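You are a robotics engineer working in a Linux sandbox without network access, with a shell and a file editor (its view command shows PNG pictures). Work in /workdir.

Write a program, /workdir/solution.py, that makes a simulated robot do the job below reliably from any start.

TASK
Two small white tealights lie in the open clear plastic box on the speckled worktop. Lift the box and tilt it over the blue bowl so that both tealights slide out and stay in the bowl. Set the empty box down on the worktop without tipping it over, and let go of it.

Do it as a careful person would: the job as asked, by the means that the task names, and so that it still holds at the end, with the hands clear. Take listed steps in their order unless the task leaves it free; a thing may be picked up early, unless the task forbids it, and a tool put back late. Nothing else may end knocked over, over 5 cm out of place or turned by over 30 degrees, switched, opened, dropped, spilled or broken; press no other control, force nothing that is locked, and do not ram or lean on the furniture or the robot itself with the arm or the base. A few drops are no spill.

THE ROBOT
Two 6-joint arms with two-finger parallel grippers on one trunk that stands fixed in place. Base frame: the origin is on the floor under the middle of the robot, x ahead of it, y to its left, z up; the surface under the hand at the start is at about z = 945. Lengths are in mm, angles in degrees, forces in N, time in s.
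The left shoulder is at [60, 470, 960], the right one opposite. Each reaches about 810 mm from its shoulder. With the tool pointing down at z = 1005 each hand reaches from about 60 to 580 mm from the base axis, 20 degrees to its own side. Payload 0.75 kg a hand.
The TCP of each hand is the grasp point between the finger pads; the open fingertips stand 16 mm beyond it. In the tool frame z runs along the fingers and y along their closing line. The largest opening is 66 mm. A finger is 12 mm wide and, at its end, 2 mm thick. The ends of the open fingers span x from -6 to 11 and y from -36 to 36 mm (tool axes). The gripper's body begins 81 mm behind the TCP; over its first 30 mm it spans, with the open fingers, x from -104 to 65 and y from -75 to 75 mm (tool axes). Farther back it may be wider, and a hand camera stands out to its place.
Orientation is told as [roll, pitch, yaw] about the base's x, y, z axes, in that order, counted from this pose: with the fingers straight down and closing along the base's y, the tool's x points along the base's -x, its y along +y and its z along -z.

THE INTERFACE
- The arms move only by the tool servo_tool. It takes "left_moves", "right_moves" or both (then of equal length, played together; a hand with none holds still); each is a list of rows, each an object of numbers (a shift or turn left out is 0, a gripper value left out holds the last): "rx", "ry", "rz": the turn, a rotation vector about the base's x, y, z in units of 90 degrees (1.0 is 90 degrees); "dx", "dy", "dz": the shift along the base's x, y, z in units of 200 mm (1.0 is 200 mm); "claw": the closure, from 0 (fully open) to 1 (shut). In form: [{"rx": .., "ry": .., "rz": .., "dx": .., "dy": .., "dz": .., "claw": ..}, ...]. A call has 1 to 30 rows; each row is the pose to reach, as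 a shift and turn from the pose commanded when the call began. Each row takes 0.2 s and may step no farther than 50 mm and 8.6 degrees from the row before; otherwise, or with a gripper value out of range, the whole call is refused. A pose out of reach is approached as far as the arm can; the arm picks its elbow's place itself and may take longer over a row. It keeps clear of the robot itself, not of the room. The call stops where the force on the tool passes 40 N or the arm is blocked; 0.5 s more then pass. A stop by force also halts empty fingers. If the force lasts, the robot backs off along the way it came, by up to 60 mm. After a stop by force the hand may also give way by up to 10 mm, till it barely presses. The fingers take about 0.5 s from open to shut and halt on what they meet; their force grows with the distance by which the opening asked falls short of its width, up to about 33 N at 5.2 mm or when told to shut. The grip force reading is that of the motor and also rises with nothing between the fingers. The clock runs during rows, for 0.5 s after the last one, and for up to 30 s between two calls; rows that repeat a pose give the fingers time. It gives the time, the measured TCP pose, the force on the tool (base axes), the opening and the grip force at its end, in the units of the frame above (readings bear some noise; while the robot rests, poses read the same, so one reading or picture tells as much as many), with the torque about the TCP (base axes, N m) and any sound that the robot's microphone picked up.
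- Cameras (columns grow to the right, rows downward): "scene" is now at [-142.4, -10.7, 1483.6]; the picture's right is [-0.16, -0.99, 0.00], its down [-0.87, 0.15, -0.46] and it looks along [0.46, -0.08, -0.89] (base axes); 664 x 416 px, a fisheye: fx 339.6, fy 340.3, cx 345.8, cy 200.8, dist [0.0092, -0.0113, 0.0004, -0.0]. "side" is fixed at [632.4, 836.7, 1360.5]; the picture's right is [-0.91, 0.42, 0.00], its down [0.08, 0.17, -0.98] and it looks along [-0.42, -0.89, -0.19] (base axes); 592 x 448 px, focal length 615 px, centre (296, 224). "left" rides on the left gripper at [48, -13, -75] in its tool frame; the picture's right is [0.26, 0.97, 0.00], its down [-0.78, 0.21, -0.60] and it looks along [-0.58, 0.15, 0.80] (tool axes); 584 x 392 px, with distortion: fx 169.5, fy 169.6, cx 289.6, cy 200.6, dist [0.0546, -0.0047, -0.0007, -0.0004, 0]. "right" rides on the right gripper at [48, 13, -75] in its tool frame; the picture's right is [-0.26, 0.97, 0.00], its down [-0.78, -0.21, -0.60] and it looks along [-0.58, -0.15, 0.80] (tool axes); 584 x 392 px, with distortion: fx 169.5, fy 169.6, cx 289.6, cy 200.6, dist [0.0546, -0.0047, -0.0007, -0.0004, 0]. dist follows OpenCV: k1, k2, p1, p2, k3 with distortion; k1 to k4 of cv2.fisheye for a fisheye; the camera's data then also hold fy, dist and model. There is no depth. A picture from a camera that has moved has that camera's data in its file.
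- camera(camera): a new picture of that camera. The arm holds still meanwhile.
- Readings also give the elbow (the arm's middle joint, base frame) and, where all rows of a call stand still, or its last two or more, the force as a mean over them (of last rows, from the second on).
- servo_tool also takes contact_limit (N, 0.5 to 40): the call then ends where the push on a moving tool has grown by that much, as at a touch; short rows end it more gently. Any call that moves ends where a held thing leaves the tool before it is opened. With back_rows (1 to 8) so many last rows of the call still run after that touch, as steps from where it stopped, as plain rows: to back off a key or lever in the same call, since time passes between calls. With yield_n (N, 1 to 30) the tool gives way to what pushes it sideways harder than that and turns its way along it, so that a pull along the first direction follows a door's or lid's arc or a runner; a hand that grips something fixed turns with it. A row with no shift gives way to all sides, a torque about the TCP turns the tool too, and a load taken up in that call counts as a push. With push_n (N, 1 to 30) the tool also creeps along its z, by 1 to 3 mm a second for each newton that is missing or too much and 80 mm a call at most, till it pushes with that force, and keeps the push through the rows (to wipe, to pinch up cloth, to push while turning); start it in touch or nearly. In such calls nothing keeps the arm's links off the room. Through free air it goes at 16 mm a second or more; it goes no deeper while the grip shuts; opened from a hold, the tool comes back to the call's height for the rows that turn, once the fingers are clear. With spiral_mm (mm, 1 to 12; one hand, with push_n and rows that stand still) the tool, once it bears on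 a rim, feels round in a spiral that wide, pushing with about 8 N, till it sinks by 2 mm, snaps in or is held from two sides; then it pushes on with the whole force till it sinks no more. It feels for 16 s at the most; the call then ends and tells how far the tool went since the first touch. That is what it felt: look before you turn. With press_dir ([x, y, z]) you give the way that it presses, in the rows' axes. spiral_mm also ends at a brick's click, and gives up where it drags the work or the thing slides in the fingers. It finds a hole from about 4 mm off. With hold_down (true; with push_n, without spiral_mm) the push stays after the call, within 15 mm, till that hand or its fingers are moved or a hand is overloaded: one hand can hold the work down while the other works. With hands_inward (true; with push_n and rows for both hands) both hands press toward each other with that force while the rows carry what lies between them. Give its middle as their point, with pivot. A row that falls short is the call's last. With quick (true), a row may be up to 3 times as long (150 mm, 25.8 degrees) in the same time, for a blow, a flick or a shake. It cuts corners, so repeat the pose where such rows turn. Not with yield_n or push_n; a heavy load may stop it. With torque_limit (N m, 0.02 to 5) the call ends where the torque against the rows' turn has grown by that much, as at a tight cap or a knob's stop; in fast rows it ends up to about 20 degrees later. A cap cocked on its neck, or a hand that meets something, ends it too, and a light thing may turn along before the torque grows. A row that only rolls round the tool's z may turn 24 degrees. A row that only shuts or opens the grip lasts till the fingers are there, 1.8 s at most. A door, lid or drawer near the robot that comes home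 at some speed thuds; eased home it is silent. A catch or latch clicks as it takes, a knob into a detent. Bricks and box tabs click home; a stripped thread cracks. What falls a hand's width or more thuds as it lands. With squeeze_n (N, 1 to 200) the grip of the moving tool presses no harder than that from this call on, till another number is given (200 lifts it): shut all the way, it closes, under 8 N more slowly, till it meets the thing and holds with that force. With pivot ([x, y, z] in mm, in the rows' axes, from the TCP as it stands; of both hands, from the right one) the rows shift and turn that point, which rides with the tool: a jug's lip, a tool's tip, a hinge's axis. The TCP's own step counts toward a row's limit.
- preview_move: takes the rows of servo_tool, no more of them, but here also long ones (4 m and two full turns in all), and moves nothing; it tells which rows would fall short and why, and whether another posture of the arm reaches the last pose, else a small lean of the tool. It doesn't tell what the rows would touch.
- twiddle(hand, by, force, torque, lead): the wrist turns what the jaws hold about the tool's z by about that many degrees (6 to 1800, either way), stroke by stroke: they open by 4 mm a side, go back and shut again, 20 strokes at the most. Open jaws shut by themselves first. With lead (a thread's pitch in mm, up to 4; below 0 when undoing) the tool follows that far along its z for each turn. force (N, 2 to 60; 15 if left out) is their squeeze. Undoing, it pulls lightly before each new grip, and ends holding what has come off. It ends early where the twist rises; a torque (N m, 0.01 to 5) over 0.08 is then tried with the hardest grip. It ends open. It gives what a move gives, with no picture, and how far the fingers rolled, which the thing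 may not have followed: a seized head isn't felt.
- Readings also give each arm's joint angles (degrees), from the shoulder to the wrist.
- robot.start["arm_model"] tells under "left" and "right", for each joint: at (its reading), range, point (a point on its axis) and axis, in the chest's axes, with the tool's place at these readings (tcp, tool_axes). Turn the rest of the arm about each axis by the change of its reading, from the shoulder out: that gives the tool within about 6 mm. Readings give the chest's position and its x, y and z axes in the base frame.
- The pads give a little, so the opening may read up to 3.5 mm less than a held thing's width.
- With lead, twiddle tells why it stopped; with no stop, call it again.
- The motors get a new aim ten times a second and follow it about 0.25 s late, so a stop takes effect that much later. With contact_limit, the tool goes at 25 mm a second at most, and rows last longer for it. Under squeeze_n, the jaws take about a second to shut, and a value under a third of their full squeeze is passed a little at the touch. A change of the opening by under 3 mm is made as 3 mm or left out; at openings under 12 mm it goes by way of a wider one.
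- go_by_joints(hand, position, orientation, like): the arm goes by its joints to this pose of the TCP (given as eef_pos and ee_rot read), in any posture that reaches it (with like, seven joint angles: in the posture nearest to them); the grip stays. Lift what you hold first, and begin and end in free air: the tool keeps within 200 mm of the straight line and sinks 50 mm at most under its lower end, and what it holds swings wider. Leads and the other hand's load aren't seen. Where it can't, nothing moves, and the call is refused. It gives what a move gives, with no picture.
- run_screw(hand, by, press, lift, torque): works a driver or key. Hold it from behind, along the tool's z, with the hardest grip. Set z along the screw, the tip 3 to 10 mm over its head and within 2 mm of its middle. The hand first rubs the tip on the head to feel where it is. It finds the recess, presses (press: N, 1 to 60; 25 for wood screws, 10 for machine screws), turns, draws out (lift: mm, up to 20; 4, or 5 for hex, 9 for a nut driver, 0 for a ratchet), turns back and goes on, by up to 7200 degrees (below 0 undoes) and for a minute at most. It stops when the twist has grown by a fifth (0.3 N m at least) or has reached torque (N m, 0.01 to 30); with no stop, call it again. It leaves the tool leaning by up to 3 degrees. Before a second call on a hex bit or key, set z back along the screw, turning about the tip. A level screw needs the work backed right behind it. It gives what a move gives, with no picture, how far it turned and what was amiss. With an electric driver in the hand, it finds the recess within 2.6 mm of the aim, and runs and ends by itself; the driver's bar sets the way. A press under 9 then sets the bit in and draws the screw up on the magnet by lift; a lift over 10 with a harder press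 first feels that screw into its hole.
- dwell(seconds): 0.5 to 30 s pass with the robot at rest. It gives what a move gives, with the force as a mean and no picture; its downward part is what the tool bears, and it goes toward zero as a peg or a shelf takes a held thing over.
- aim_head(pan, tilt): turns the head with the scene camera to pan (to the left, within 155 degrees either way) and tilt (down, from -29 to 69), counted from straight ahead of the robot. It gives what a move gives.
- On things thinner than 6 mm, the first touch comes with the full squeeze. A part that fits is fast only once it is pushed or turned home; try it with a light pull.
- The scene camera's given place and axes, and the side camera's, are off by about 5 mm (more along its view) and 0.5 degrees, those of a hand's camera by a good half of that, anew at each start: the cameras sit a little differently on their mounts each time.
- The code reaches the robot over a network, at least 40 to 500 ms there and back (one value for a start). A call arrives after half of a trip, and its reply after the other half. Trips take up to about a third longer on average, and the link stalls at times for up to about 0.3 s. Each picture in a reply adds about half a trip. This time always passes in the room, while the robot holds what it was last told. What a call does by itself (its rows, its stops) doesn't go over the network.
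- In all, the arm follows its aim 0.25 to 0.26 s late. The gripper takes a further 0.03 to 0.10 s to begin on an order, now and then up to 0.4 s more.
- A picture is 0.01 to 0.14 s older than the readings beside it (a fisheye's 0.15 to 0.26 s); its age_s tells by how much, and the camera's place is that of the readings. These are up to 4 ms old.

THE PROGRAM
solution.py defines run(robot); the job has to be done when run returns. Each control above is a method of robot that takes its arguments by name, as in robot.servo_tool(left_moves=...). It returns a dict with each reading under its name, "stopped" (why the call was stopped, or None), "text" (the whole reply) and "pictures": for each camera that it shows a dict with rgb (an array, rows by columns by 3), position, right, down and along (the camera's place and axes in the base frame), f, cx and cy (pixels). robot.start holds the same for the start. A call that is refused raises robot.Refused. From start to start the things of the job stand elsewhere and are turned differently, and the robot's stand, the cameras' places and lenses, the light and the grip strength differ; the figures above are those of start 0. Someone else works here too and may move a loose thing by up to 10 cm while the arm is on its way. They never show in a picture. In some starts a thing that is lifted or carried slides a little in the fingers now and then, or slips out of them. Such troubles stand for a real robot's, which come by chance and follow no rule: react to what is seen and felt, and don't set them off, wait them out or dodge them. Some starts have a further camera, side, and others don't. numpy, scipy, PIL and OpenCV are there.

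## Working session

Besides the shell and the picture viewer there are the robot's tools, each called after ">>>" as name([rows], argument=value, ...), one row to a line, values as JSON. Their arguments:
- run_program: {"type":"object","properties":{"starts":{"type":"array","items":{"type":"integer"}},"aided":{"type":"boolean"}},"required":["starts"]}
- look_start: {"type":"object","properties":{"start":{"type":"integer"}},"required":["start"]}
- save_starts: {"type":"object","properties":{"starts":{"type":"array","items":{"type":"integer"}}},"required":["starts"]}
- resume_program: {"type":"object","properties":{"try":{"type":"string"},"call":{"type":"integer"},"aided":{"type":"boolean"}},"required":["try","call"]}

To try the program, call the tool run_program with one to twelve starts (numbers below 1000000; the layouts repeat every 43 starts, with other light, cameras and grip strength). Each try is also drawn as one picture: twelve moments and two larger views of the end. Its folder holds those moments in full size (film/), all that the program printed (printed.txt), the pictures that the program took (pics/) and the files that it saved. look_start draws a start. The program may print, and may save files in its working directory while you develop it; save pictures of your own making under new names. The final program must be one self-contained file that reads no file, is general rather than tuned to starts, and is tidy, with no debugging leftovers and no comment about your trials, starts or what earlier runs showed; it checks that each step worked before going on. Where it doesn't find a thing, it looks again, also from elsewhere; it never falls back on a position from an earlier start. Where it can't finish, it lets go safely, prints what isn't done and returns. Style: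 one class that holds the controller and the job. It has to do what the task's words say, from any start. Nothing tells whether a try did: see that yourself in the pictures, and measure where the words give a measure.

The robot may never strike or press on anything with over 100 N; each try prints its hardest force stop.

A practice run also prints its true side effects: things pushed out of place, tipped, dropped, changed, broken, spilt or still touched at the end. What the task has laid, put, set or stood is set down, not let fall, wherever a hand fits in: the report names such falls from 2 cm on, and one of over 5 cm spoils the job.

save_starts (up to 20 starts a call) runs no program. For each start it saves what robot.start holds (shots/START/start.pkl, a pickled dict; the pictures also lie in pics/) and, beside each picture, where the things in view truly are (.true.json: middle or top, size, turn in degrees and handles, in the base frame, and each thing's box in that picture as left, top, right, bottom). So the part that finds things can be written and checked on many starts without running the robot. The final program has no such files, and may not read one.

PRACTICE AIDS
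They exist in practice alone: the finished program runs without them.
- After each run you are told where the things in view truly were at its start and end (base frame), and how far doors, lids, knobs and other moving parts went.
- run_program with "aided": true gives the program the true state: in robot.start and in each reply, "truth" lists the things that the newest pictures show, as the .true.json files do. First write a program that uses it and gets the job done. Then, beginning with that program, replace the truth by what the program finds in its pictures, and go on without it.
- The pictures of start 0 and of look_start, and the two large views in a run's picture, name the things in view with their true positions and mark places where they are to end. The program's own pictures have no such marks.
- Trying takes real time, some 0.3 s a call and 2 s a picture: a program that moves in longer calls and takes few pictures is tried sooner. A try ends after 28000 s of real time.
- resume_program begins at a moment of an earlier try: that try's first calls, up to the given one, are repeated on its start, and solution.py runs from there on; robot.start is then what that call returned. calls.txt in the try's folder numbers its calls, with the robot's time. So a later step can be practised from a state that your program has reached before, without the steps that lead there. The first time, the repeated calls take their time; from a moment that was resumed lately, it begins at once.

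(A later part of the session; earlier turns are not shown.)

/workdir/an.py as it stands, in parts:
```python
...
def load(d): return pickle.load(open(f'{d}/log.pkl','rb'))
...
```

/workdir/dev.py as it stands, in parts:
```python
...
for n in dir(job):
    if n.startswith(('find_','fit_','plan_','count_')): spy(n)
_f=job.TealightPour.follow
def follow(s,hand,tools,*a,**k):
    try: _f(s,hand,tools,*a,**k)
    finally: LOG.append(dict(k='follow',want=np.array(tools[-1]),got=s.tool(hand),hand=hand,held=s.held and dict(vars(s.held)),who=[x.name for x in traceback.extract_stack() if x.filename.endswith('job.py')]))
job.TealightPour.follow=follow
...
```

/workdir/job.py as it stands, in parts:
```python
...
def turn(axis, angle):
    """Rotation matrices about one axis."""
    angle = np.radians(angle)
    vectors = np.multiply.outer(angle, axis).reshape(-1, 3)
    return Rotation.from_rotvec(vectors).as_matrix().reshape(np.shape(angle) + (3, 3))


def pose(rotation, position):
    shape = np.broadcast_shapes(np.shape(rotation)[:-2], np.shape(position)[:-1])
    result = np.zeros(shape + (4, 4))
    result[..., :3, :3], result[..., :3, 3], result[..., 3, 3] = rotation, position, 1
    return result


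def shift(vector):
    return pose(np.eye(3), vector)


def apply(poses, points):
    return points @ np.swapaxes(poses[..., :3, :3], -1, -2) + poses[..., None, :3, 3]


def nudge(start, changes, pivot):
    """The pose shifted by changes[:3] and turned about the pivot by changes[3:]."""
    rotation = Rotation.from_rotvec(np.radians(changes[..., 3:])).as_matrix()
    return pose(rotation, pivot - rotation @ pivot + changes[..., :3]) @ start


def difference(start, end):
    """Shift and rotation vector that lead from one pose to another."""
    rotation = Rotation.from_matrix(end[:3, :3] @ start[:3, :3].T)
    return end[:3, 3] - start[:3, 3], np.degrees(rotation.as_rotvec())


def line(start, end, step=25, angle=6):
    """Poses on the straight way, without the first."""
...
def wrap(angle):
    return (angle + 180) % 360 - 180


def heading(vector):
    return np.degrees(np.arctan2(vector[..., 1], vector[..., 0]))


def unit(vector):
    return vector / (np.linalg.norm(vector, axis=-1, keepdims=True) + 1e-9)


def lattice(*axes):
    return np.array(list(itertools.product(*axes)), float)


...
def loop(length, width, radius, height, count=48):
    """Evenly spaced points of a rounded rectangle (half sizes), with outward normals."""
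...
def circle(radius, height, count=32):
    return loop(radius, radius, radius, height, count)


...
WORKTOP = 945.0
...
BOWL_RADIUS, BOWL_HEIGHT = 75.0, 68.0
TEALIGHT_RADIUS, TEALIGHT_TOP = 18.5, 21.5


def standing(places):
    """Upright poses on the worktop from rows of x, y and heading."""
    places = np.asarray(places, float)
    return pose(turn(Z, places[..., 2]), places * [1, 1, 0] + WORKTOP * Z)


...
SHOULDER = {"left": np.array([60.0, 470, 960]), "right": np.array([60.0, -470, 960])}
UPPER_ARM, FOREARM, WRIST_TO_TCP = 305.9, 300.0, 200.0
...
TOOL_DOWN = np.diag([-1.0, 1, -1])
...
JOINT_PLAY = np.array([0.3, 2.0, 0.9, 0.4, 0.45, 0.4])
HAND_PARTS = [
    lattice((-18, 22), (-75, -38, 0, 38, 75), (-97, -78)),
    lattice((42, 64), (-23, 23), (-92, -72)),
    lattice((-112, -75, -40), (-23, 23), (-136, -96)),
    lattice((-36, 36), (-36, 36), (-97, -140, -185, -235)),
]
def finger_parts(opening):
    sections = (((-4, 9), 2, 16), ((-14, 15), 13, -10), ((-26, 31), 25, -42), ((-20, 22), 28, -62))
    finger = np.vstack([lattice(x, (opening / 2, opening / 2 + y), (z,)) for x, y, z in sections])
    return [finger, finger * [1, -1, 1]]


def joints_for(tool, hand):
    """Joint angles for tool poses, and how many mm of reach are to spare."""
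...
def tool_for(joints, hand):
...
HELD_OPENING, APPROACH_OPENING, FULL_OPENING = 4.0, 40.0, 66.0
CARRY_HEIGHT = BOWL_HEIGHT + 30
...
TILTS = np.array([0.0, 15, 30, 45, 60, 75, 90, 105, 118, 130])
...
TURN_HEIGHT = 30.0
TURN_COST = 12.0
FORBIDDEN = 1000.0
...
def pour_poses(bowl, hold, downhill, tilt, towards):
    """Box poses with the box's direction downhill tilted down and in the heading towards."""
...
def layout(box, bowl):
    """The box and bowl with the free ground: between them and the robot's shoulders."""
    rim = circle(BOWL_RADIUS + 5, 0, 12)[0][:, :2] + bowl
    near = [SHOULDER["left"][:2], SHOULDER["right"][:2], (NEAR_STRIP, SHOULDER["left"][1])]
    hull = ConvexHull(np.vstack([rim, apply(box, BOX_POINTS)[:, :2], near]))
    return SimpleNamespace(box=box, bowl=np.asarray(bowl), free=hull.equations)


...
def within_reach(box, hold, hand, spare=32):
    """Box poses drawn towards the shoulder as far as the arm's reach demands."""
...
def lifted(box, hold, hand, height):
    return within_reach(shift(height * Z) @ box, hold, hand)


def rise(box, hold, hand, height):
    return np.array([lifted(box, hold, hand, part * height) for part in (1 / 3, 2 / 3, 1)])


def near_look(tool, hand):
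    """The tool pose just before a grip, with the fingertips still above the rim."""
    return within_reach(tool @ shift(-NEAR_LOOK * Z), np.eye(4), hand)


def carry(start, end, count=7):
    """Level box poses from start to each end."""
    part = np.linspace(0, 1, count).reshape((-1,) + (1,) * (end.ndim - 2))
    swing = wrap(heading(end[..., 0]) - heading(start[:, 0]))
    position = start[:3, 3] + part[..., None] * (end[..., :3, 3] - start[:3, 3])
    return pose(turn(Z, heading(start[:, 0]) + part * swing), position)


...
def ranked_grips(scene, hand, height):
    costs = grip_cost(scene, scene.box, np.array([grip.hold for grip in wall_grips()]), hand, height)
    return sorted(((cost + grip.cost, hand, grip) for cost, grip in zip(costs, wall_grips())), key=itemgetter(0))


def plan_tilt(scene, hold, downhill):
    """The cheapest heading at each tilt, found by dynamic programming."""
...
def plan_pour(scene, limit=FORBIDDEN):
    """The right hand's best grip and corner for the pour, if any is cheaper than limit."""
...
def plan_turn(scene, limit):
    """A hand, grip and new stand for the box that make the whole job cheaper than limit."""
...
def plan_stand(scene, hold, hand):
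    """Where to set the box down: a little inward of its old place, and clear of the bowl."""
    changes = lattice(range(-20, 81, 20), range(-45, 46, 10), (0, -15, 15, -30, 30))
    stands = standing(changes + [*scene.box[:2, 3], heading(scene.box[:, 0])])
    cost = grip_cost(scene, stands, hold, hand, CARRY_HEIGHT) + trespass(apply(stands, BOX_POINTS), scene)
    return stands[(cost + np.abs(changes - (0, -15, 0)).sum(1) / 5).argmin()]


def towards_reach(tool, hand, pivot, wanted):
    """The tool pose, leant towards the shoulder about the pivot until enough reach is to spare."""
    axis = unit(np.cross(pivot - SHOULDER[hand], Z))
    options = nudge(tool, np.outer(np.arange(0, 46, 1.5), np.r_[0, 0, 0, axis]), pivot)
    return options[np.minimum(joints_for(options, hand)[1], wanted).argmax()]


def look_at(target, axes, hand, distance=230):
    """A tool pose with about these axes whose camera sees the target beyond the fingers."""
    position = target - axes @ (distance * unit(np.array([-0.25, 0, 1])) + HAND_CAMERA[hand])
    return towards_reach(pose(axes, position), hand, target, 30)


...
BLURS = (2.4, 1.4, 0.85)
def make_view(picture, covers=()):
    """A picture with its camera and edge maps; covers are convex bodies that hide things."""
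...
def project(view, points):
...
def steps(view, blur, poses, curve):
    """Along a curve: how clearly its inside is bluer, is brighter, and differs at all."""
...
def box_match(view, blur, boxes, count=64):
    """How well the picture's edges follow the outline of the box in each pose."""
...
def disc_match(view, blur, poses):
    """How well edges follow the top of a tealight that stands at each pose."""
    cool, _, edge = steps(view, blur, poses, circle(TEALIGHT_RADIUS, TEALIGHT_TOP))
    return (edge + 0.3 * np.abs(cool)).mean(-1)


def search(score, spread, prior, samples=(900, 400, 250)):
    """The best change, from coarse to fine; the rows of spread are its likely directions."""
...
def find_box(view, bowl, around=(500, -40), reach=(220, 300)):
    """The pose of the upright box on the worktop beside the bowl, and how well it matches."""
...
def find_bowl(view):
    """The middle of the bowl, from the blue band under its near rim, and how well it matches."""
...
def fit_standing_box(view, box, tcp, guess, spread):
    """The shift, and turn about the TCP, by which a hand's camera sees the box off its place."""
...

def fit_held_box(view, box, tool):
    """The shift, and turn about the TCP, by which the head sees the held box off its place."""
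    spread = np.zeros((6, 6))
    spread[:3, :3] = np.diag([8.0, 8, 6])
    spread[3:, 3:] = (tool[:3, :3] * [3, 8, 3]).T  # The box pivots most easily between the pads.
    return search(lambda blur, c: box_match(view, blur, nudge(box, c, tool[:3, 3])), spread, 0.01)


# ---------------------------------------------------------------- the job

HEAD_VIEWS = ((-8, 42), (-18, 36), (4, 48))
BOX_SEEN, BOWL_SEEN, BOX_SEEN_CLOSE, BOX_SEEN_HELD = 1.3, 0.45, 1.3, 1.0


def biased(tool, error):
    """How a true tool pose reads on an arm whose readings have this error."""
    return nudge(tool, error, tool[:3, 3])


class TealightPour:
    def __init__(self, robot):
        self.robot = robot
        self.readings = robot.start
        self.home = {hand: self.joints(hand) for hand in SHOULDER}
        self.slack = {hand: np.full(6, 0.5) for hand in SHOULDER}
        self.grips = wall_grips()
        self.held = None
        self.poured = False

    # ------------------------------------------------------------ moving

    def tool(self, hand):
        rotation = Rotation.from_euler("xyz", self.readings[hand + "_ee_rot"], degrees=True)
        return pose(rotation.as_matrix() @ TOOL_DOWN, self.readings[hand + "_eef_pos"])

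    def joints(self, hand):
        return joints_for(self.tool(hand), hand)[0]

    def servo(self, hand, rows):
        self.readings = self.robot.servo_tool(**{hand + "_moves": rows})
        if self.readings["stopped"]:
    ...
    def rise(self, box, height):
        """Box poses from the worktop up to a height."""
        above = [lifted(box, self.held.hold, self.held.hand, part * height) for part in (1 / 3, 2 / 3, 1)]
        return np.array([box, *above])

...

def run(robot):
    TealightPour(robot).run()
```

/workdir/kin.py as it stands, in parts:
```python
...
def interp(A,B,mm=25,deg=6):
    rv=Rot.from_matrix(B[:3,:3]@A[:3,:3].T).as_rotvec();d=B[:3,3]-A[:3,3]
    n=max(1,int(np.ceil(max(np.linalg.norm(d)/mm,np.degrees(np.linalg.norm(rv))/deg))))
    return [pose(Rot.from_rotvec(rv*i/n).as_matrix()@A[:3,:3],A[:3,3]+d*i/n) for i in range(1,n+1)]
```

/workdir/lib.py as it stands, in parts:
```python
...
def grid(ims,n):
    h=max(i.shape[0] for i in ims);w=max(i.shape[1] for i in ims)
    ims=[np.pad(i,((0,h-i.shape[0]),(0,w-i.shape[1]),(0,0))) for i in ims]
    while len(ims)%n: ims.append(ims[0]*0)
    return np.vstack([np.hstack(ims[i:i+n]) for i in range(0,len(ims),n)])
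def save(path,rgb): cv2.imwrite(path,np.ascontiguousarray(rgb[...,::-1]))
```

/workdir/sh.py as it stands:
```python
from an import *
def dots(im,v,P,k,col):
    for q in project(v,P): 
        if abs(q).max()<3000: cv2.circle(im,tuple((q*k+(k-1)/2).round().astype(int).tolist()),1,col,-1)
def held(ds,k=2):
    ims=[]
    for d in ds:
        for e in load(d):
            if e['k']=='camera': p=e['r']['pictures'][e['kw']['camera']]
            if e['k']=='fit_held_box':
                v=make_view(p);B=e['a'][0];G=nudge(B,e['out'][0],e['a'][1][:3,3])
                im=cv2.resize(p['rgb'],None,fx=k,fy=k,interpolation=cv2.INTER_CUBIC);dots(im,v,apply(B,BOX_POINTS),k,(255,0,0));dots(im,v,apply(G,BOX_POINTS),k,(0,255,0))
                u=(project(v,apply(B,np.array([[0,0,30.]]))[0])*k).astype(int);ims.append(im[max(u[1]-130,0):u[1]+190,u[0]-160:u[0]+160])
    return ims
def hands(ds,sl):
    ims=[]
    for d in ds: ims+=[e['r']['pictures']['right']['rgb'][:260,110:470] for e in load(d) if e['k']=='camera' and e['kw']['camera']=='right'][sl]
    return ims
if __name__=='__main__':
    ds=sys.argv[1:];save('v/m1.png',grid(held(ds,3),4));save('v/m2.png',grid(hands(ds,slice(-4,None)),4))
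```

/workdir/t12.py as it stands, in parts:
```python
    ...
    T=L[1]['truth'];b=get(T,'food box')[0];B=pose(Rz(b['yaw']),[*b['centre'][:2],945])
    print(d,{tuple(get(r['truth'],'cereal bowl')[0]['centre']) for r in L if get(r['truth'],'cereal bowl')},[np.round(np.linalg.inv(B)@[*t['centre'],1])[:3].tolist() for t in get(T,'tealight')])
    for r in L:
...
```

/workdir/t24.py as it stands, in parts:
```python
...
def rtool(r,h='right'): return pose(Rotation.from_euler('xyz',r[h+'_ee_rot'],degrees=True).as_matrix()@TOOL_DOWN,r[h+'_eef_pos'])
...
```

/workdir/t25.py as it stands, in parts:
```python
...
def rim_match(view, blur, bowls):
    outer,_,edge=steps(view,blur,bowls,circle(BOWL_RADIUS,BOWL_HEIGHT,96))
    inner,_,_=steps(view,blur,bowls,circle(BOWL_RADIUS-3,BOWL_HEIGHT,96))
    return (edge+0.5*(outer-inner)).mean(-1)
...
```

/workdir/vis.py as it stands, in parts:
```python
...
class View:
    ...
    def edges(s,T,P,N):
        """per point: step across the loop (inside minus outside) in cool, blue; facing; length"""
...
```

View /workdir/v/m1.png

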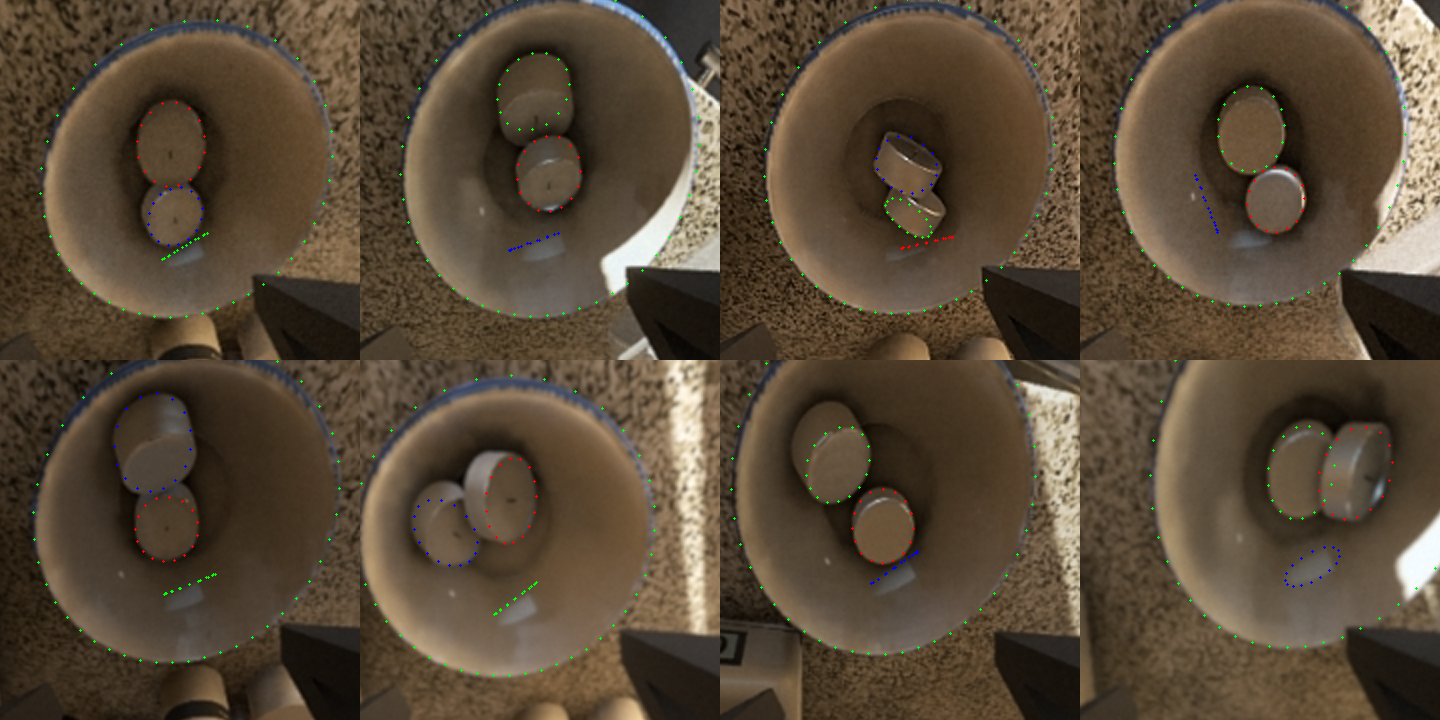

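```bash
cd /workdir && cat > t26.py <<'E'
from sh import *
from t24 import rtool
from t25 import rim_match
OUT=((18.5,18.5,18.4),(20.5,18.5,16),(18.5,17,11),(18.5,13,7),(18.5,9,3))
def in_bowl(view,bowl):
    bowl=shift([*bowl,WORKTOP])
    ch,sc=search(lambda blur,c: rim_match(view,blur,shift(c)@bowl),np.diag([18.,18,8]),0.002);bowl=shift(ch)@bowl
    places=lattice(np.arange(-48,49,2.),np.arange(-48,49,2.),(20,32),range(0,180,18))
    places=places[np.hypot(places[:,0],places[:,1])<48]
    up=unit(view.position-bowl[:3,3]);face=Rotation.align_vectors([up],[Z])[0].as_matrix()
    poses=bowl@pose(face@turn(Z,places[:,3]),places[:,:3])
    S=[]
    for o in OUT:
        c,b,e=steps(view,BLURS[1],poses,loop(*o,0,32));S.append((b+0.5*np.maximum(-b,0)).mean(-1))
    S=np.array(S);pix=project(view,poses[:,:3,3]);scale=view.focal[0]/np.linalg.norm(view.position-bowl[:3,3]-25*Z)
    out=[]
    for _ in range(3):
        i,j=np.unravel_index(S.argmax(),S.shape);out.append((apply(poses[j],loop(*OUT[i],0,20)[0]),S[i,j]))
        S[:,np.linalg.norm(pix-pix[j],axis=1)<21*scale]=0
    return bowl,sc,out
if __name__=='__main__':
  ims=[]
  for d in sys.argv[2:]:
    for e in load(d):
        k=e['k']
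        if k=='servo_tool': last=e['r']
        if k=='find_bowl' and 'survey' in e['who']: W=e['out'][0]
        if k=='camera' and e['kw']['camera']=='right': p=e['r']['pictures']['right'];T=rtool(last)
    v=make_view(p,[apply(T,x) for x in finger_parts(66)]);bowl,sc,out=in_bowl(v,W);print(d,f'| rim {sc:.2f}',*[f'{x[1]:.2f}' for x in out])
    im=cv2.resize(p['rgb'],None,fx=2,fy=2,interpolation=cv2.INTER_CUBIC);dots(im,v,apply(bowl,circle(75,68,40)[0]),2,(0,255,0))
    for (F,_),c in zip(out,((255,0,0),(0,255,0),(0,0,255))): dots(im,v,F,2,c)
    ims.append(im[50:330,460:740])
  save(sys.argv[1],grid(ims,4))
E
export OMP_NUM_THREADS=1 OPENBLAS_NUM_THREADS=1; time python t26.py v/m1.png runs/009_start1{01,02,03} runs/008_start0 runs/009_start1{07,10,13} runs/008_start18
```

```text
Traceback (most recent call last):
  File "/workdir/t26.py", line 29, in <module>
    v=make_view(p,[apply(T,x) for x in finger_parts(66)]);bowl,sc,out=in_bowl(v,W);print(d,f'| rim {sc:.2f}',*[f'{x[1]:.2f}' for x in out])
                                                                      ~~~~~~~^^^^^
  File "/workdir/t26.py", line 14, in in_bowl
    c,b,e=steps(view,BLURS[1],poses,loop(*o,0,32));S.append((b+0.5*np.maximum(-b,0)).mean(-1))
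          ~~~~~^^^^^^^^^^^^^^^^^^^^^^^^^^^^^^^^^^^
  File "/workdir/job.py", line 467, in steps
    slopes = sample(view.edges[blur], pixels).reshape(side.shape + (2, 2))
             ~~~~~~^^^^^^^^^^^^^^^^^^^^^^^^^^
  File "/workdir/job.py", line 457, in sample
    return cv2.remap(image, rows, None, cv2.INTER_LINEAR).reshape(pixels.shape[:-1] + image.shape[2:])
           ~~~~~~~~~^^^^^^^^^^^^^^^^^^^^^^^^^^^^^^^^^^^^^
cv2.error: OpenCV(4.12.0) /io/opencv/modules/imgproc/src/imgwarp.cpp:1713: error: (-215:Assertion failed) dst.cols < SHRT_MAX && dst.rows < SHRT_MAX && src.cols < SHRT_MAX && src.rows < SHRT_MAX in function 'remap'


real	0m1.774s
user	0m1.497s
sys	0m0.270s
```

View /workdir/v/m1.png

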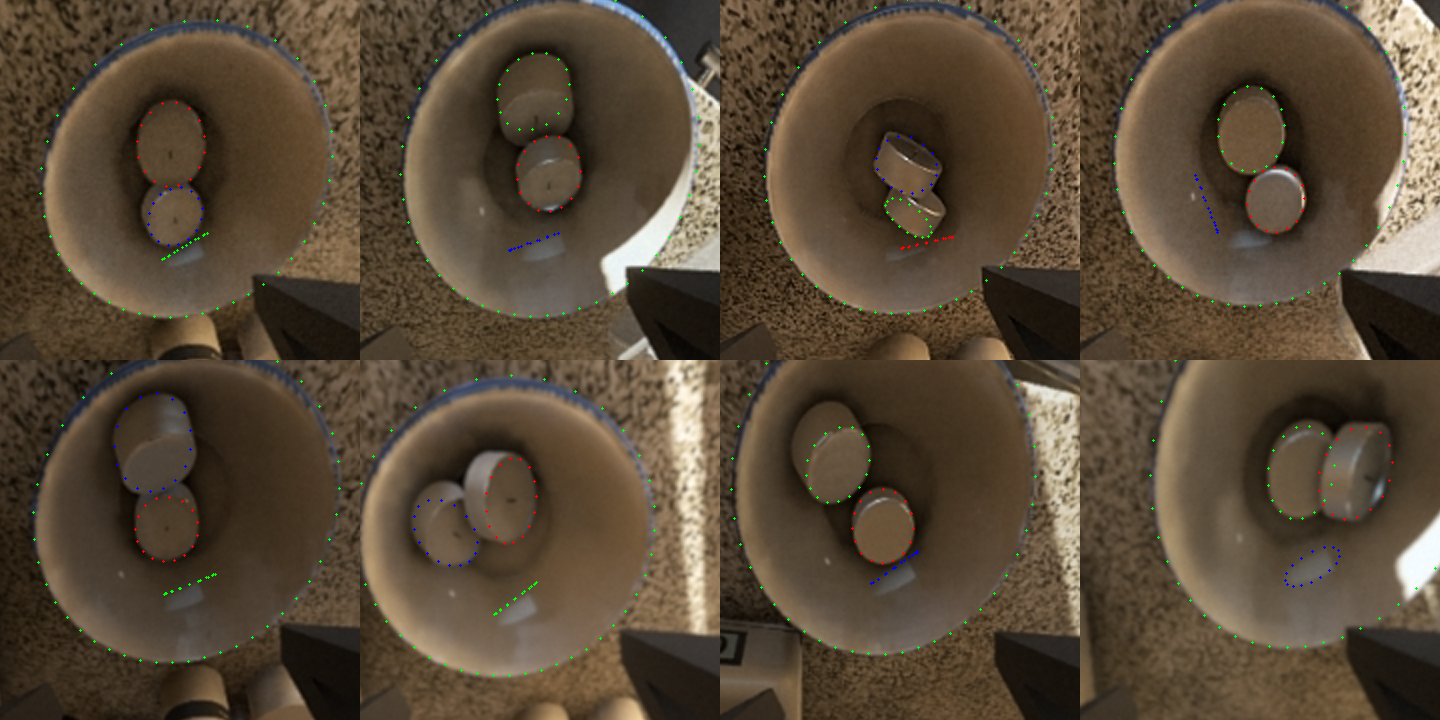

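```bash
cd /workdir && sed -i 's/np.arange(-48,49,2.),np.arange(-48,49,2.),(20,32)/np.arange(-48,49,2.),np.arange(-48,49,2.),(26,)/' t26.py && export OMP_NUM_THREADS=1 OPENBLAS_NUM_THREADS=1; time python t26.py v/m1.png runs/009_start1{01,02,03} runs/008_start0 runs/009_start1{07,10,13} runs/008_start18
```

```text
runs/009_start101 | rim 1.01 0.89 0.84 0.40
runs/009_start102 | rim 0.96 0.95 0.86 0.54
runs/009_start103 | rim 1.00 0.75 0.68 0.33
runs/008_start0 | rim 0.84 0.96 0.83 0.41
runs/009_start107 | rim 0.93 0.83 0.76 0.44
runs/009_start110 | rim 1.05 0.90 0.69 0.45
runs/009_start113 | rim 0.83 0.98 0.95 0.41
runs/008_start18 | rim 0.59 0.87 0.71 0.58
real	0m17.913s
user	0m17.418s
sys	0m0.643s
```

```bash
cd /workdir
cat > t27.py <<'E'
from sh import *
L=load('runs/009_start117');P=[e['r']['pictures']['scene'] for e in L if e['k']=='camera' and e['kw']['camera']=='scene']
ims=[]
for p in P[2:3]:
    v=make_view(p);place=np.array([474,25,57.])
    ch,val=search(lambda blur, c: box_match(v, blur, standing(place + c)),np.diag([5.0, 5, 4]), 0, (200, 60, 60));print(ch,val,box_match(v,2.4,standing(place+ch)[None],24))
    B=standing(place+ch);u=project(v,B[:3,3]).astype(int);k=5
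    def up(a): return cv2.resize(a,None,fx=k,fy=k,interpolation=cv2.INTER_CUBIC)
    lum=np.log(v.rgb.mean(-1)+8)
    for im in (up(p['rgb']),np.dstack([up(np.clip((v.cool+.9)*280,0,255).astype(np.uint8))]*3),np.dstack([up((np.hypot(*v.edges[.85][...,2:].transpose(2,0,1))*255).astype(np.uint8))]*3)):
        dots(im,v,apply(B,BOX_POINTS),k,(255,0,0));ims.append(im[u[1]*k-250:u[1]*k+150,u[0]*k-230:u[0]*k+230])
save('v/m1.png',grid(ims,3))
E
python t27.py
```

```text
[ 6. -2.  9.] 0.7866953384323186 [1.]
```

View /workdir/v/m1.png

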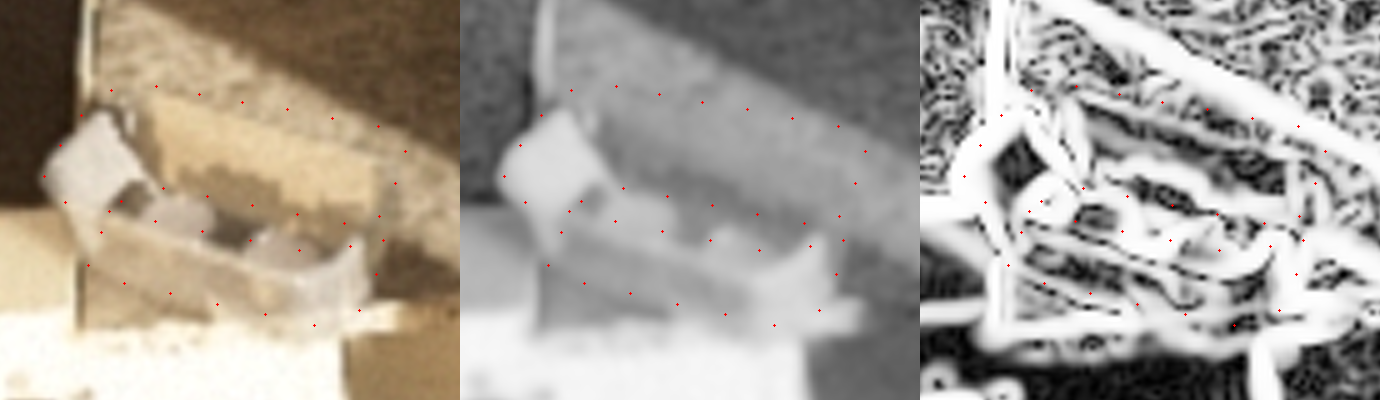

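```bash
cd /workdir && python - <<'E'
s=open('job.py').read()
a=s.index("def fit_held_box(")
s=s[:a]+'''def fit_held_box(view, box, tool):
    """The shift, and turn about the TCP, by which the head sees the held box off its place."""
    sight = unit(box[:3, 3] - view.position)
    spread = np.zeros((6, 6))
    spread[:3, :3] = 8 * np.eye(3) - 6 * np.outer(sight, sight)  # One picture tells little about depth.
    spread[3:, 3:] = (tool[:3, :3] * [2.5, 5, 2.5]).T  # The box pivots most easily between the pads.
    return search(lambda blur, c: box_match(view, blur, nudge(box, c, tool[:3, 3])), spread, 0.025)


def fit_rim(view, bowl):
    """Where the foot of the bowl is as a hand's camera sees its rim from above."""
    foot = np.array([*bowl, WORKTOP])

    def score(blur, change):
        outer, _, edge = steps(view, blur, shift(foot + change), circle(BOWL_RADIUS, BOWL_HEIGHT, 96))
        inner, _, _ = steps(view, blur, shift(foot + change), circle(BOWL_RADIUS - 3, BOWL_HEIGHT, 96))
        return (edge + 0.5 * (outer - inner)).mean(-1)

    return foot + search(score, np.diag([18.0, 18, 8]), 0.002)[0]


def tealight_in_box(view, box):
    """The best match of a tealight anywhere on the bottom of the held box."""
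    spots = box @ shift(lattice(range(-56, 57, 2), range(-20, 21, 2), (0,)))
    spots = spots[np.argsort(-disc_match(view, BLURS[1], spots))[:6]]
    return max(search(lambda blur, c: disc_match(view, min(blur, BLURS[1]), nudge(spot, c, spot[:3, 3])),
                      np.diag([2.0, 2, 2, 3, 3, 3]), 0.003, (100, 100, 60))[1] for spot in spots)


def tealights_in_bowl(view, foot):
    """The matches of the two clearest tealights, each a bright outline, in the bowl."""
    places = lattice(range(-48, 49, 2), range(-48, 49, 2), (26,), range(0, 180, 18))
    places = places[np.hypot(places[:, 0], places[:, 1]) < 48]
    to_camera = Rotation.align_vectors([view.position - foot], [Z])[0].as_matrix()
    poses = pose(to_camera @ turn(Z, places[:, 3]), foot + places[:, :3])
    brighter = (steps(view, BLURS[1], poses, loop(*outline, 0, 32))[1] for outline in TEALIGHT_OUTLINES)
    scores = np.max([np.maximum(step, 0.5 * step).mean(-1) for step in brighter], 0)
    apart = np.linalg.norm(places[:, :2] - places[scores.argmax(), :2], axis=1) > 21
    return np.array([scores.max(), scores[apart].max()])


# ---------------------------------------------------------------- the job

HEAD_VIEWS = ((-8, 42), (-18, 36), (4, 48))
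BOWL_SEEN, BOX_SEEN, BOX_SURELY_SEEN, BOX_GLIMPSED = 0.5, 1.35, 1.55, 0.85
TEALIGHT_LEFT, TEALIGHT_POURED = 0.45, 0.55
WATCH_TILT = 48.0


def biased(tool, error):
    """How a true tool pose reads on an arm whose readings have this error."""
    return nudge(tool, error, tool[:3, 3])


class TealightPour:
    def __init__(self, robot):
        self.robot = robot
        self.readings = robot.start
        self.home = {hand: self.joints(hand) for hand in SHOULDER}
        self.slack = {hand: np.full(6, 0.5) for hand in SHOULDER}
        self.scene = None
        self.held = None
        self.turns = 0
        self.emptied = False
        self.set_down = True

    # ------------------------------------------------------------ moving

    def tool(self, hand):
        rotation = Rotation.from_euler("xyz", self.readings[hand + "_ee_rot"], degrees=True)
        return pose(rotation.as_matrix() @ TOOL_DOWN, self.readings[hand + "_eef_pos"])

    def joints(self, hand):
        return joints_for(self.tool(hand), hand)[0]

    def servo(self, hand, rows):
        self.readings = self.robot.servo_tool(**{hand + "_moves": rows})
        if self.readings["stopped"]:
            self.slack[hand][:] = 0.5
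            raise RuntimeError(f"the {hand} arm was stopped: {self.readings['stopped']}")

    def drive(self, hand, path):
        """Runs through joint angles, taking up each joint's play where it reverses."""
        path = np.vstack([self.joints(hand), path])
        slacks = [self.slack[hand]]
        for change in np.diff(path, axis=0):
            slacks.append(np.clip(slacks[-1] - change / 0.3, 0, 1))
        self.slack[hand] = slacks[-1]
        aims = tool_for(path - JOINT_PLAY * slacks, hand)
        aims = np.concatenate([aims[:1], *(line(a, b, 45, 8) for a, b in zip(aims, aims[1:]))])
        for first in range(0, len(aims) - 1, 30):
            changes = (difference(aims[first], aim) for aim in aims[first + 1:first + 31])
            rows = (np.r_[move / 200, spin / 90].tolist() for move, spin in changes)
            self.servo(hand, [dict(zip(("dx", "dy", "dz", "rx", "ry", "rz"), row)) for row in rows])

    def follow(self, hand, tools, step=20, corrections=0):
        """Goes straight from pose to pose, then corrects what is left of the way."""
        tools = within_reach(np.array([self.tool(hand), *tools]), np.eye(4), hand, 3)
        path = np.concatenate([line(a, b, step, 6) for a, b in zip(tools, tools[1:])])
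        self.drive(hand, joints_for(path, hand)[0])
        move, spin = difference(self.tool(hand), tools[-1])
        if corrections and (np.linalg.norm(move) > 3 or np.linalg.norm(spin) > 1.5):
            self.follow(hand, tools[-1:], step, corrections - 1)

    def swing(self, hand, *targets):
        """Goes through free air by the joints."""
        targets = [self.joints(hand), *targets]
        self.drive(hand, np.vstack([np.linspace(a, b, int(np.abs(b - a).max() / 5) + 2)[1:]
                                    for a, b in zip(targets, targets[1:])]))

    def folded(self, hand, waist):
        return np.r_[waist, self.home[hand][1:]]

    def reach_out(self, hand, tool):
        """Turns the folded arm towards a pose first, so that it passes nothing at its side."""
        joints = joints_for(tool, hand)[0]
        self.swing(hand, self.folded(hand, joints[0]), joints)

    def park(self, hand):
        self.swing(hand, self.folded(hand, self.joints(hand)[0]), self.home[hand])

    def set_fingers(self, hand, opening):
        self.servo(hand, [{"claw": 1 - opening / FULL_OPENING}] * 3)

    def pinches_wall(self, hand):
        return 1 < self.readings[hand + "_opening"] < 9

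    # ------------------------------------------------------------ looking

    def head_view(self):
        covers = []
        for hand in SHOULDER:
            tool = self.tool(hand)
            ends = np.array([tool[:3, 3] - WRIST_TO_TCP * tool[:3, 2], self.readings[hand + "_elbow"]])
            covers.append((ends[:, None] + lattice(*[(-30, 30)] * 3)).reshape(-1, 3))
            covers += [apply(tool, part) for part in HAND_PARTS + finger_parts(self.readings[hand + "_opening"])]
        return make_view(self.robot.camera(camera="scene")["pictures"]["scene"], covers)

    def hand_view(self, hand):
        fingers = [apply(self.tool(hand), part) for part in finger_parts(self.readings[hand + "_opening"])]
        return make_view(self.robot.camera(camera=hand)["pictures"][hand], fingers)

    def view_from_above(self, place, distance):
        axes = turn(Z, heading(place - SHOULDER["right"][:2])) @ turn(Y, -10) @ TOOL_DOWN
        self.reach_out("right", look_at(np.array([*place, WORKTOP + 30]), axes, "right", distance))
        view = self.hand_view("right")
        self.park("right")
        return view

    def survey(self):
        """Finds the bowl and the upright box: with the head, else also from above with a hand."""
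        for (pan, tilt), aside in zip(HEAD_VIEWS, ((60, 170), (20, 230), (100, 120))):
            self.robot.aim_head(pan=pan, tilt=tilt)
            self.readings = self.robot.dwell(seconds=0.5)
            view = self.head_view()
            bowl, score = find_bowl(view)
            if score < BOWL_SEEN:
                continue
            box, score = find_box(view, bowl)
            if score < BOX_SEEN or FORCE_ABOVE:
                view = self.view_from_above(bowl + aside, 330)
                offset = (fit_rim(view, bowl)[:2] - bowl).clip(-30, 30)
                box2, score2 = find_box(view, bowl + offset)
                if score < BOX_SEEN:
                    box, score = shift([*-offset, 0]) @ box2, score2
            if score > BOX_SEEN:
                return layout(box, bowl)
        raise LookupError("the bowl and the upright box can't both be seen")

    def check_bowl(self, view):
        bowl, score = find_bowl(view)
        if score > BOWL_SEEN and np.linalg.norm(bowl - self.scene.bowl) > 15:
            self.scene = layout(self.scene.box, bowl)
            raise RuntimeError("the bowl is not where it was")

    def check_box(self, view):
        box, score = find_box(view, self.scene.bowl, self.scene.box[:2, 3], (110, 110))
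        move, spin = difference(self.scene.box, box)
        if score > BOX_SURELY_SEEN and (np.linalg.norm(move) > 12 or abs(wrap(2 * spin[2])) > 16):
            raise RuntimeError("the box is not where it was")

    def measure_error(self, hand, guess, spread, wanted):
        """The error of the arm's readings, from where its camera sees the standing box."""
        pivot = self.tool(hand)[:3, 3] - guess[:3]
        error, score = fit_standing_box(self.hand_view(hand), self.scene.box, pivot, guess, spread)
        if score < wanted or np.abs((error - guess) / spread).max() > 3.5:
            raise RuntimeError("the hand's camera doesn't see the box in its place")
        return error

    def watch_box(self, view):
        """Corrects where the held box is believed to be, as the arm sags and the box slides."""
        held = self.held
        box, tool = self.held_box(), shift(-held.offset) @ self.tool(held.hand)
        change, score = fit_held_box(view, box, tool)
        if score > BOX_GLIMPSED:
            held.offset = held.offset - change[:3]
            held.hold = np.linalg.inv(nudge(box, change * [0, 0, 0, 1, 1, 1], tool[:3, 3])) @ tool

    # ------------------------------------------------------------ handling the box

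    def take(self, hand, hold, height):
        """Pinches a wall of the box, guided by the hand's camera, and lifts the box."""
        box = self.scene.box
        self.reach_out(hand, look_at(box[:3, 3] + 30 * Z, (box @ hold)[:3, :3], hand))
        view = self.head_view()
        self.check_bowl(view)
        self.check_box(view)
        error = self.measure_error(hand, np.zeros(6), (11, 10, 7, 3, 3, 3), BOX_SEEN - 0.15)
        self.follow(hand, [near_look(biased(box @ hold, error), hand)], corrections=1)
        error = self.measure_error(hand, error, (4, 4, 4, 2, 2, 2), BOX_GLIMPSED)
        tool = biased(box @ hold, error)
        tool = towards_reach(tool, hand, tool[:3, 3], 8)
        self.set_fingers(hand, APPROACH_OPENING)
        self.follow(hand, [tool @ shift(-35 * Z), tool], 12, corrections=3)
        self.set_fingers(hand, 0)
        if not self.pinches_wall(hand):
            raise RuntimeError("the fingers have missed the wall of the box")
        hold = np.linalg.inv(shift(error[:3]) @ box) @ self.tool(hand)
        self.held = SimpleNamespace(hand=hand, height=height, hold=hold, offset=error[:3],
                                    on_worktop=(hold, error[:3]), tilted=None)
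        self.set_down = False
        self.move_box(rise(box, hold, hand, height), 12, corrections=1)

    def held_box(self):
        return shift(-self.held.offset) @ self.tool(self.held.hand) @ np.linalg.inv(self.held.hold)

    def move_box(self, boxes, step=20, corrections=0):
        held = self.held
        self.follow(held.hand, shift(held.offset) @ boxes @ held.hold, step, corrections)
        if not self.pinches_wall(held.hand):
            raise RuntimeError("the box has slipped out of the fingers")

    def tilt_to(self, tilt, step, corrections=0):
        now = np.degrees(np.arccos(min(self.held_box()[2, 2], 1)))
        tilts = np.linspace(now, tilt, int(abs(tilt - now) / step) + 2)
        self.move_box(self.held.tilted(tilts), corrections=corrections)

    def pour(self, downhill):
        held, bowl = self.held, self.scene.bowl
        self.check_bowl(self.head_view())
        headings = plan_tilt(self.scene, held.hold, downhill)[1]

        def tilted(tilts):
            return pour_poses(bowl, held.hold, downhill, tilts, np.interp(tilts, TILTS, headings))

        self.move_box(carry(self.held_box(), tilted(np.zeros(1))[0]))
        held.tilted = tilted
        for tilt in (WATCH_TILT / 2, WATCH_TILT):
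            self.tilt_to(tilt, 3)
            view = self.head_view()
            self.check_bowl(view)
            self.watch_box(view)
            self.hand_view("right")
        for _ in range(3):
            self.tilt_to(90, 3, corrections=1)
            self.hand_view("right")
            self.tilt_to(TILTS[-1], 2)
            self.readings = self.robot.dwell(seconds=1)
            self.tilt_to(WATCH_TILT, 5)
            box = self.tool("right") @ np.linalg.inv(held.hold)
            if tealight_in_box(self.hand_view("right"), box) < TEALIGHT_LEFT:
                break
        self.emptied = True

    def put(self, stand=None):
        """Levels the held box, sets it down where the worktop was met before, and lets go."""
        held = self.held
        if held.tilted:
            self.tilt_to(0, 5)
            held.tilted = None
        held.hold, held.offset = held.on_worktop
        if stand is None:
            stand = plan_stand(self.scene, held.hold, held.hand)
        way = rise(stand, held.hold, held.hand, held.height)[::-1]
        self.move_box(carry(self.held_box(), way[0])[1:], corrections=1)
        self.move_box(np.array([*way[1:], shift(-3 * Z) @ stand]), 10, corrections=1)
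        self.set_down = True
        self.withdraw(held.hand)

    def withdraw(self, hand):
        self.held = None
        self.set_fingers(hand, APPROACH_OPENING)
        tool = self.tool(hand)
        clear = near_look(tool, hand)
        self.follow(hand, [tool @ shift(-35 * Z), clear, lifted(clear, np.eye(4), hand, 60)])
        self.set_fingers(hand, FULL_OPENING)
        self.park(hand)

    def recover(self):
        """Sets down what is still held and brings both arms home."""
        for _ in range(4):
            try:
                if self.held and self.pinches_wall(self.held.hand):
                    self.put()
                for hand in SHOULDER:
                    if np.abs(self.joints(hand) - self.home[hand]).max() > 5:
                        self.withdraw(hand)
                return
            except (RuntimeError, self.robot.Refused) as trouble:
                print(f"While backing off, {trouble}.")

    # ------------------------------------------------------------ the steps

    def empty_box(self):
        """Pours the box out, or first turns it where that makes the pour easier."""
        pour = plan_pour(self.scene)
        cost = pour.cost if pour else FORBIDDEN
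        aside = cost > (2 * TURN_COST if not self.turns else 60) and plan_turn(self.scene, cost)
        if aside:
            self.take(aside.hand, aside.hold, TURN_HEIGHT)
            self.put(aside.stand)
            self.turns += 1
        elif pour:
            self.take(pour.hand, pour.hold, CARRY_HEIGHT)
            self.pour(pour.downhill)
            self.put()
        else:
            raise LookupError("no hand can take the box as it stands")

    def set_box_down_again(self):
        cost, hand, grip = min((ranked_grips(self.scene, hand, TURN_HEIGHT)[0] for hand in SHOULDER),
                               key=itemgetter(0))
        if cost > FORBIDDEN:
            raise LookupError("no hand can take the box as it stands")
        self.take(hand, grip.hold, TURN_HEIGHT)
        self.put()

    def count_poured(self):
        count = 0
        for aside in ((0, 0), (-25, 20), (20, -20)):
            view = self.view_from_above(self.scene.bowl + aside, 240)
            scores = tealights_in_bowl(view, fit_rim(view, self.scene.bowl))
            count = max(count, (scores > TEALIGHT_POURED).sum())
            if count == 2:
                break
        return count

    def work(self):
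        for _ in range(10):
            try:
                self.scene = self.survey()
                if not self.emptied:
                    self.empty_box()
                elif not self.set_down:
                    self.set_box_down_again()
                else:
                    return self.count_poured()
            except (RuntimeError, self.robot.Refused) as trouble:
                print(f"Starting over: {trouble}.")
                self.recover()
        raise LookupError("too many tries have gone wrong")

    def run(self):
        try:
            count = self.work()
        except LookupError as reason:
            self.recover()
            missing = "the box isn't known to stand upright" if self.emptied else "the tealights aren't poured"
            print(f"Not done: {missing}, as {reason}.")
        else:
            print("Done." if count == 2 else f"Not done: {count} of 2 tealights are seen in the bowl.")


FORCE_ABOVE = False


def run(robot):
    TealightPour(robot).run()
'''
s=s.replace("TEALIGHT_RADIUS, TEALIGHT_TOP = 18.5, 21.5\n","""TEALIGHT_RADIUS, TEALIGHT_TOP = 18.5, 21.5
# A tealight's outline, from lying flat to standing on edge.
TEALIGHT_OUTLINES = ((18.5, 18.5, 18.4), (20.5, 18.5, 16), (18.5, 17, 11), (18.5, 13, 7), (18.5, 9, 3))
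""")
open('job.py','w').write(s)
s=open('dev.py').read()
s=s.replace("'count_'","'tealight'").replace("def run(robot):","job.FORCE_ABOVE=True\ndef run(robot):")
s=s.replace("held=s.held and dict(vars(s.held))","held=s.held and {k:v for k,v in vars(s.held).items() if k!='tilted'}")
open('dev.py','w').write(s)
E
python -c "import dev"
```

```text
(no output)
```

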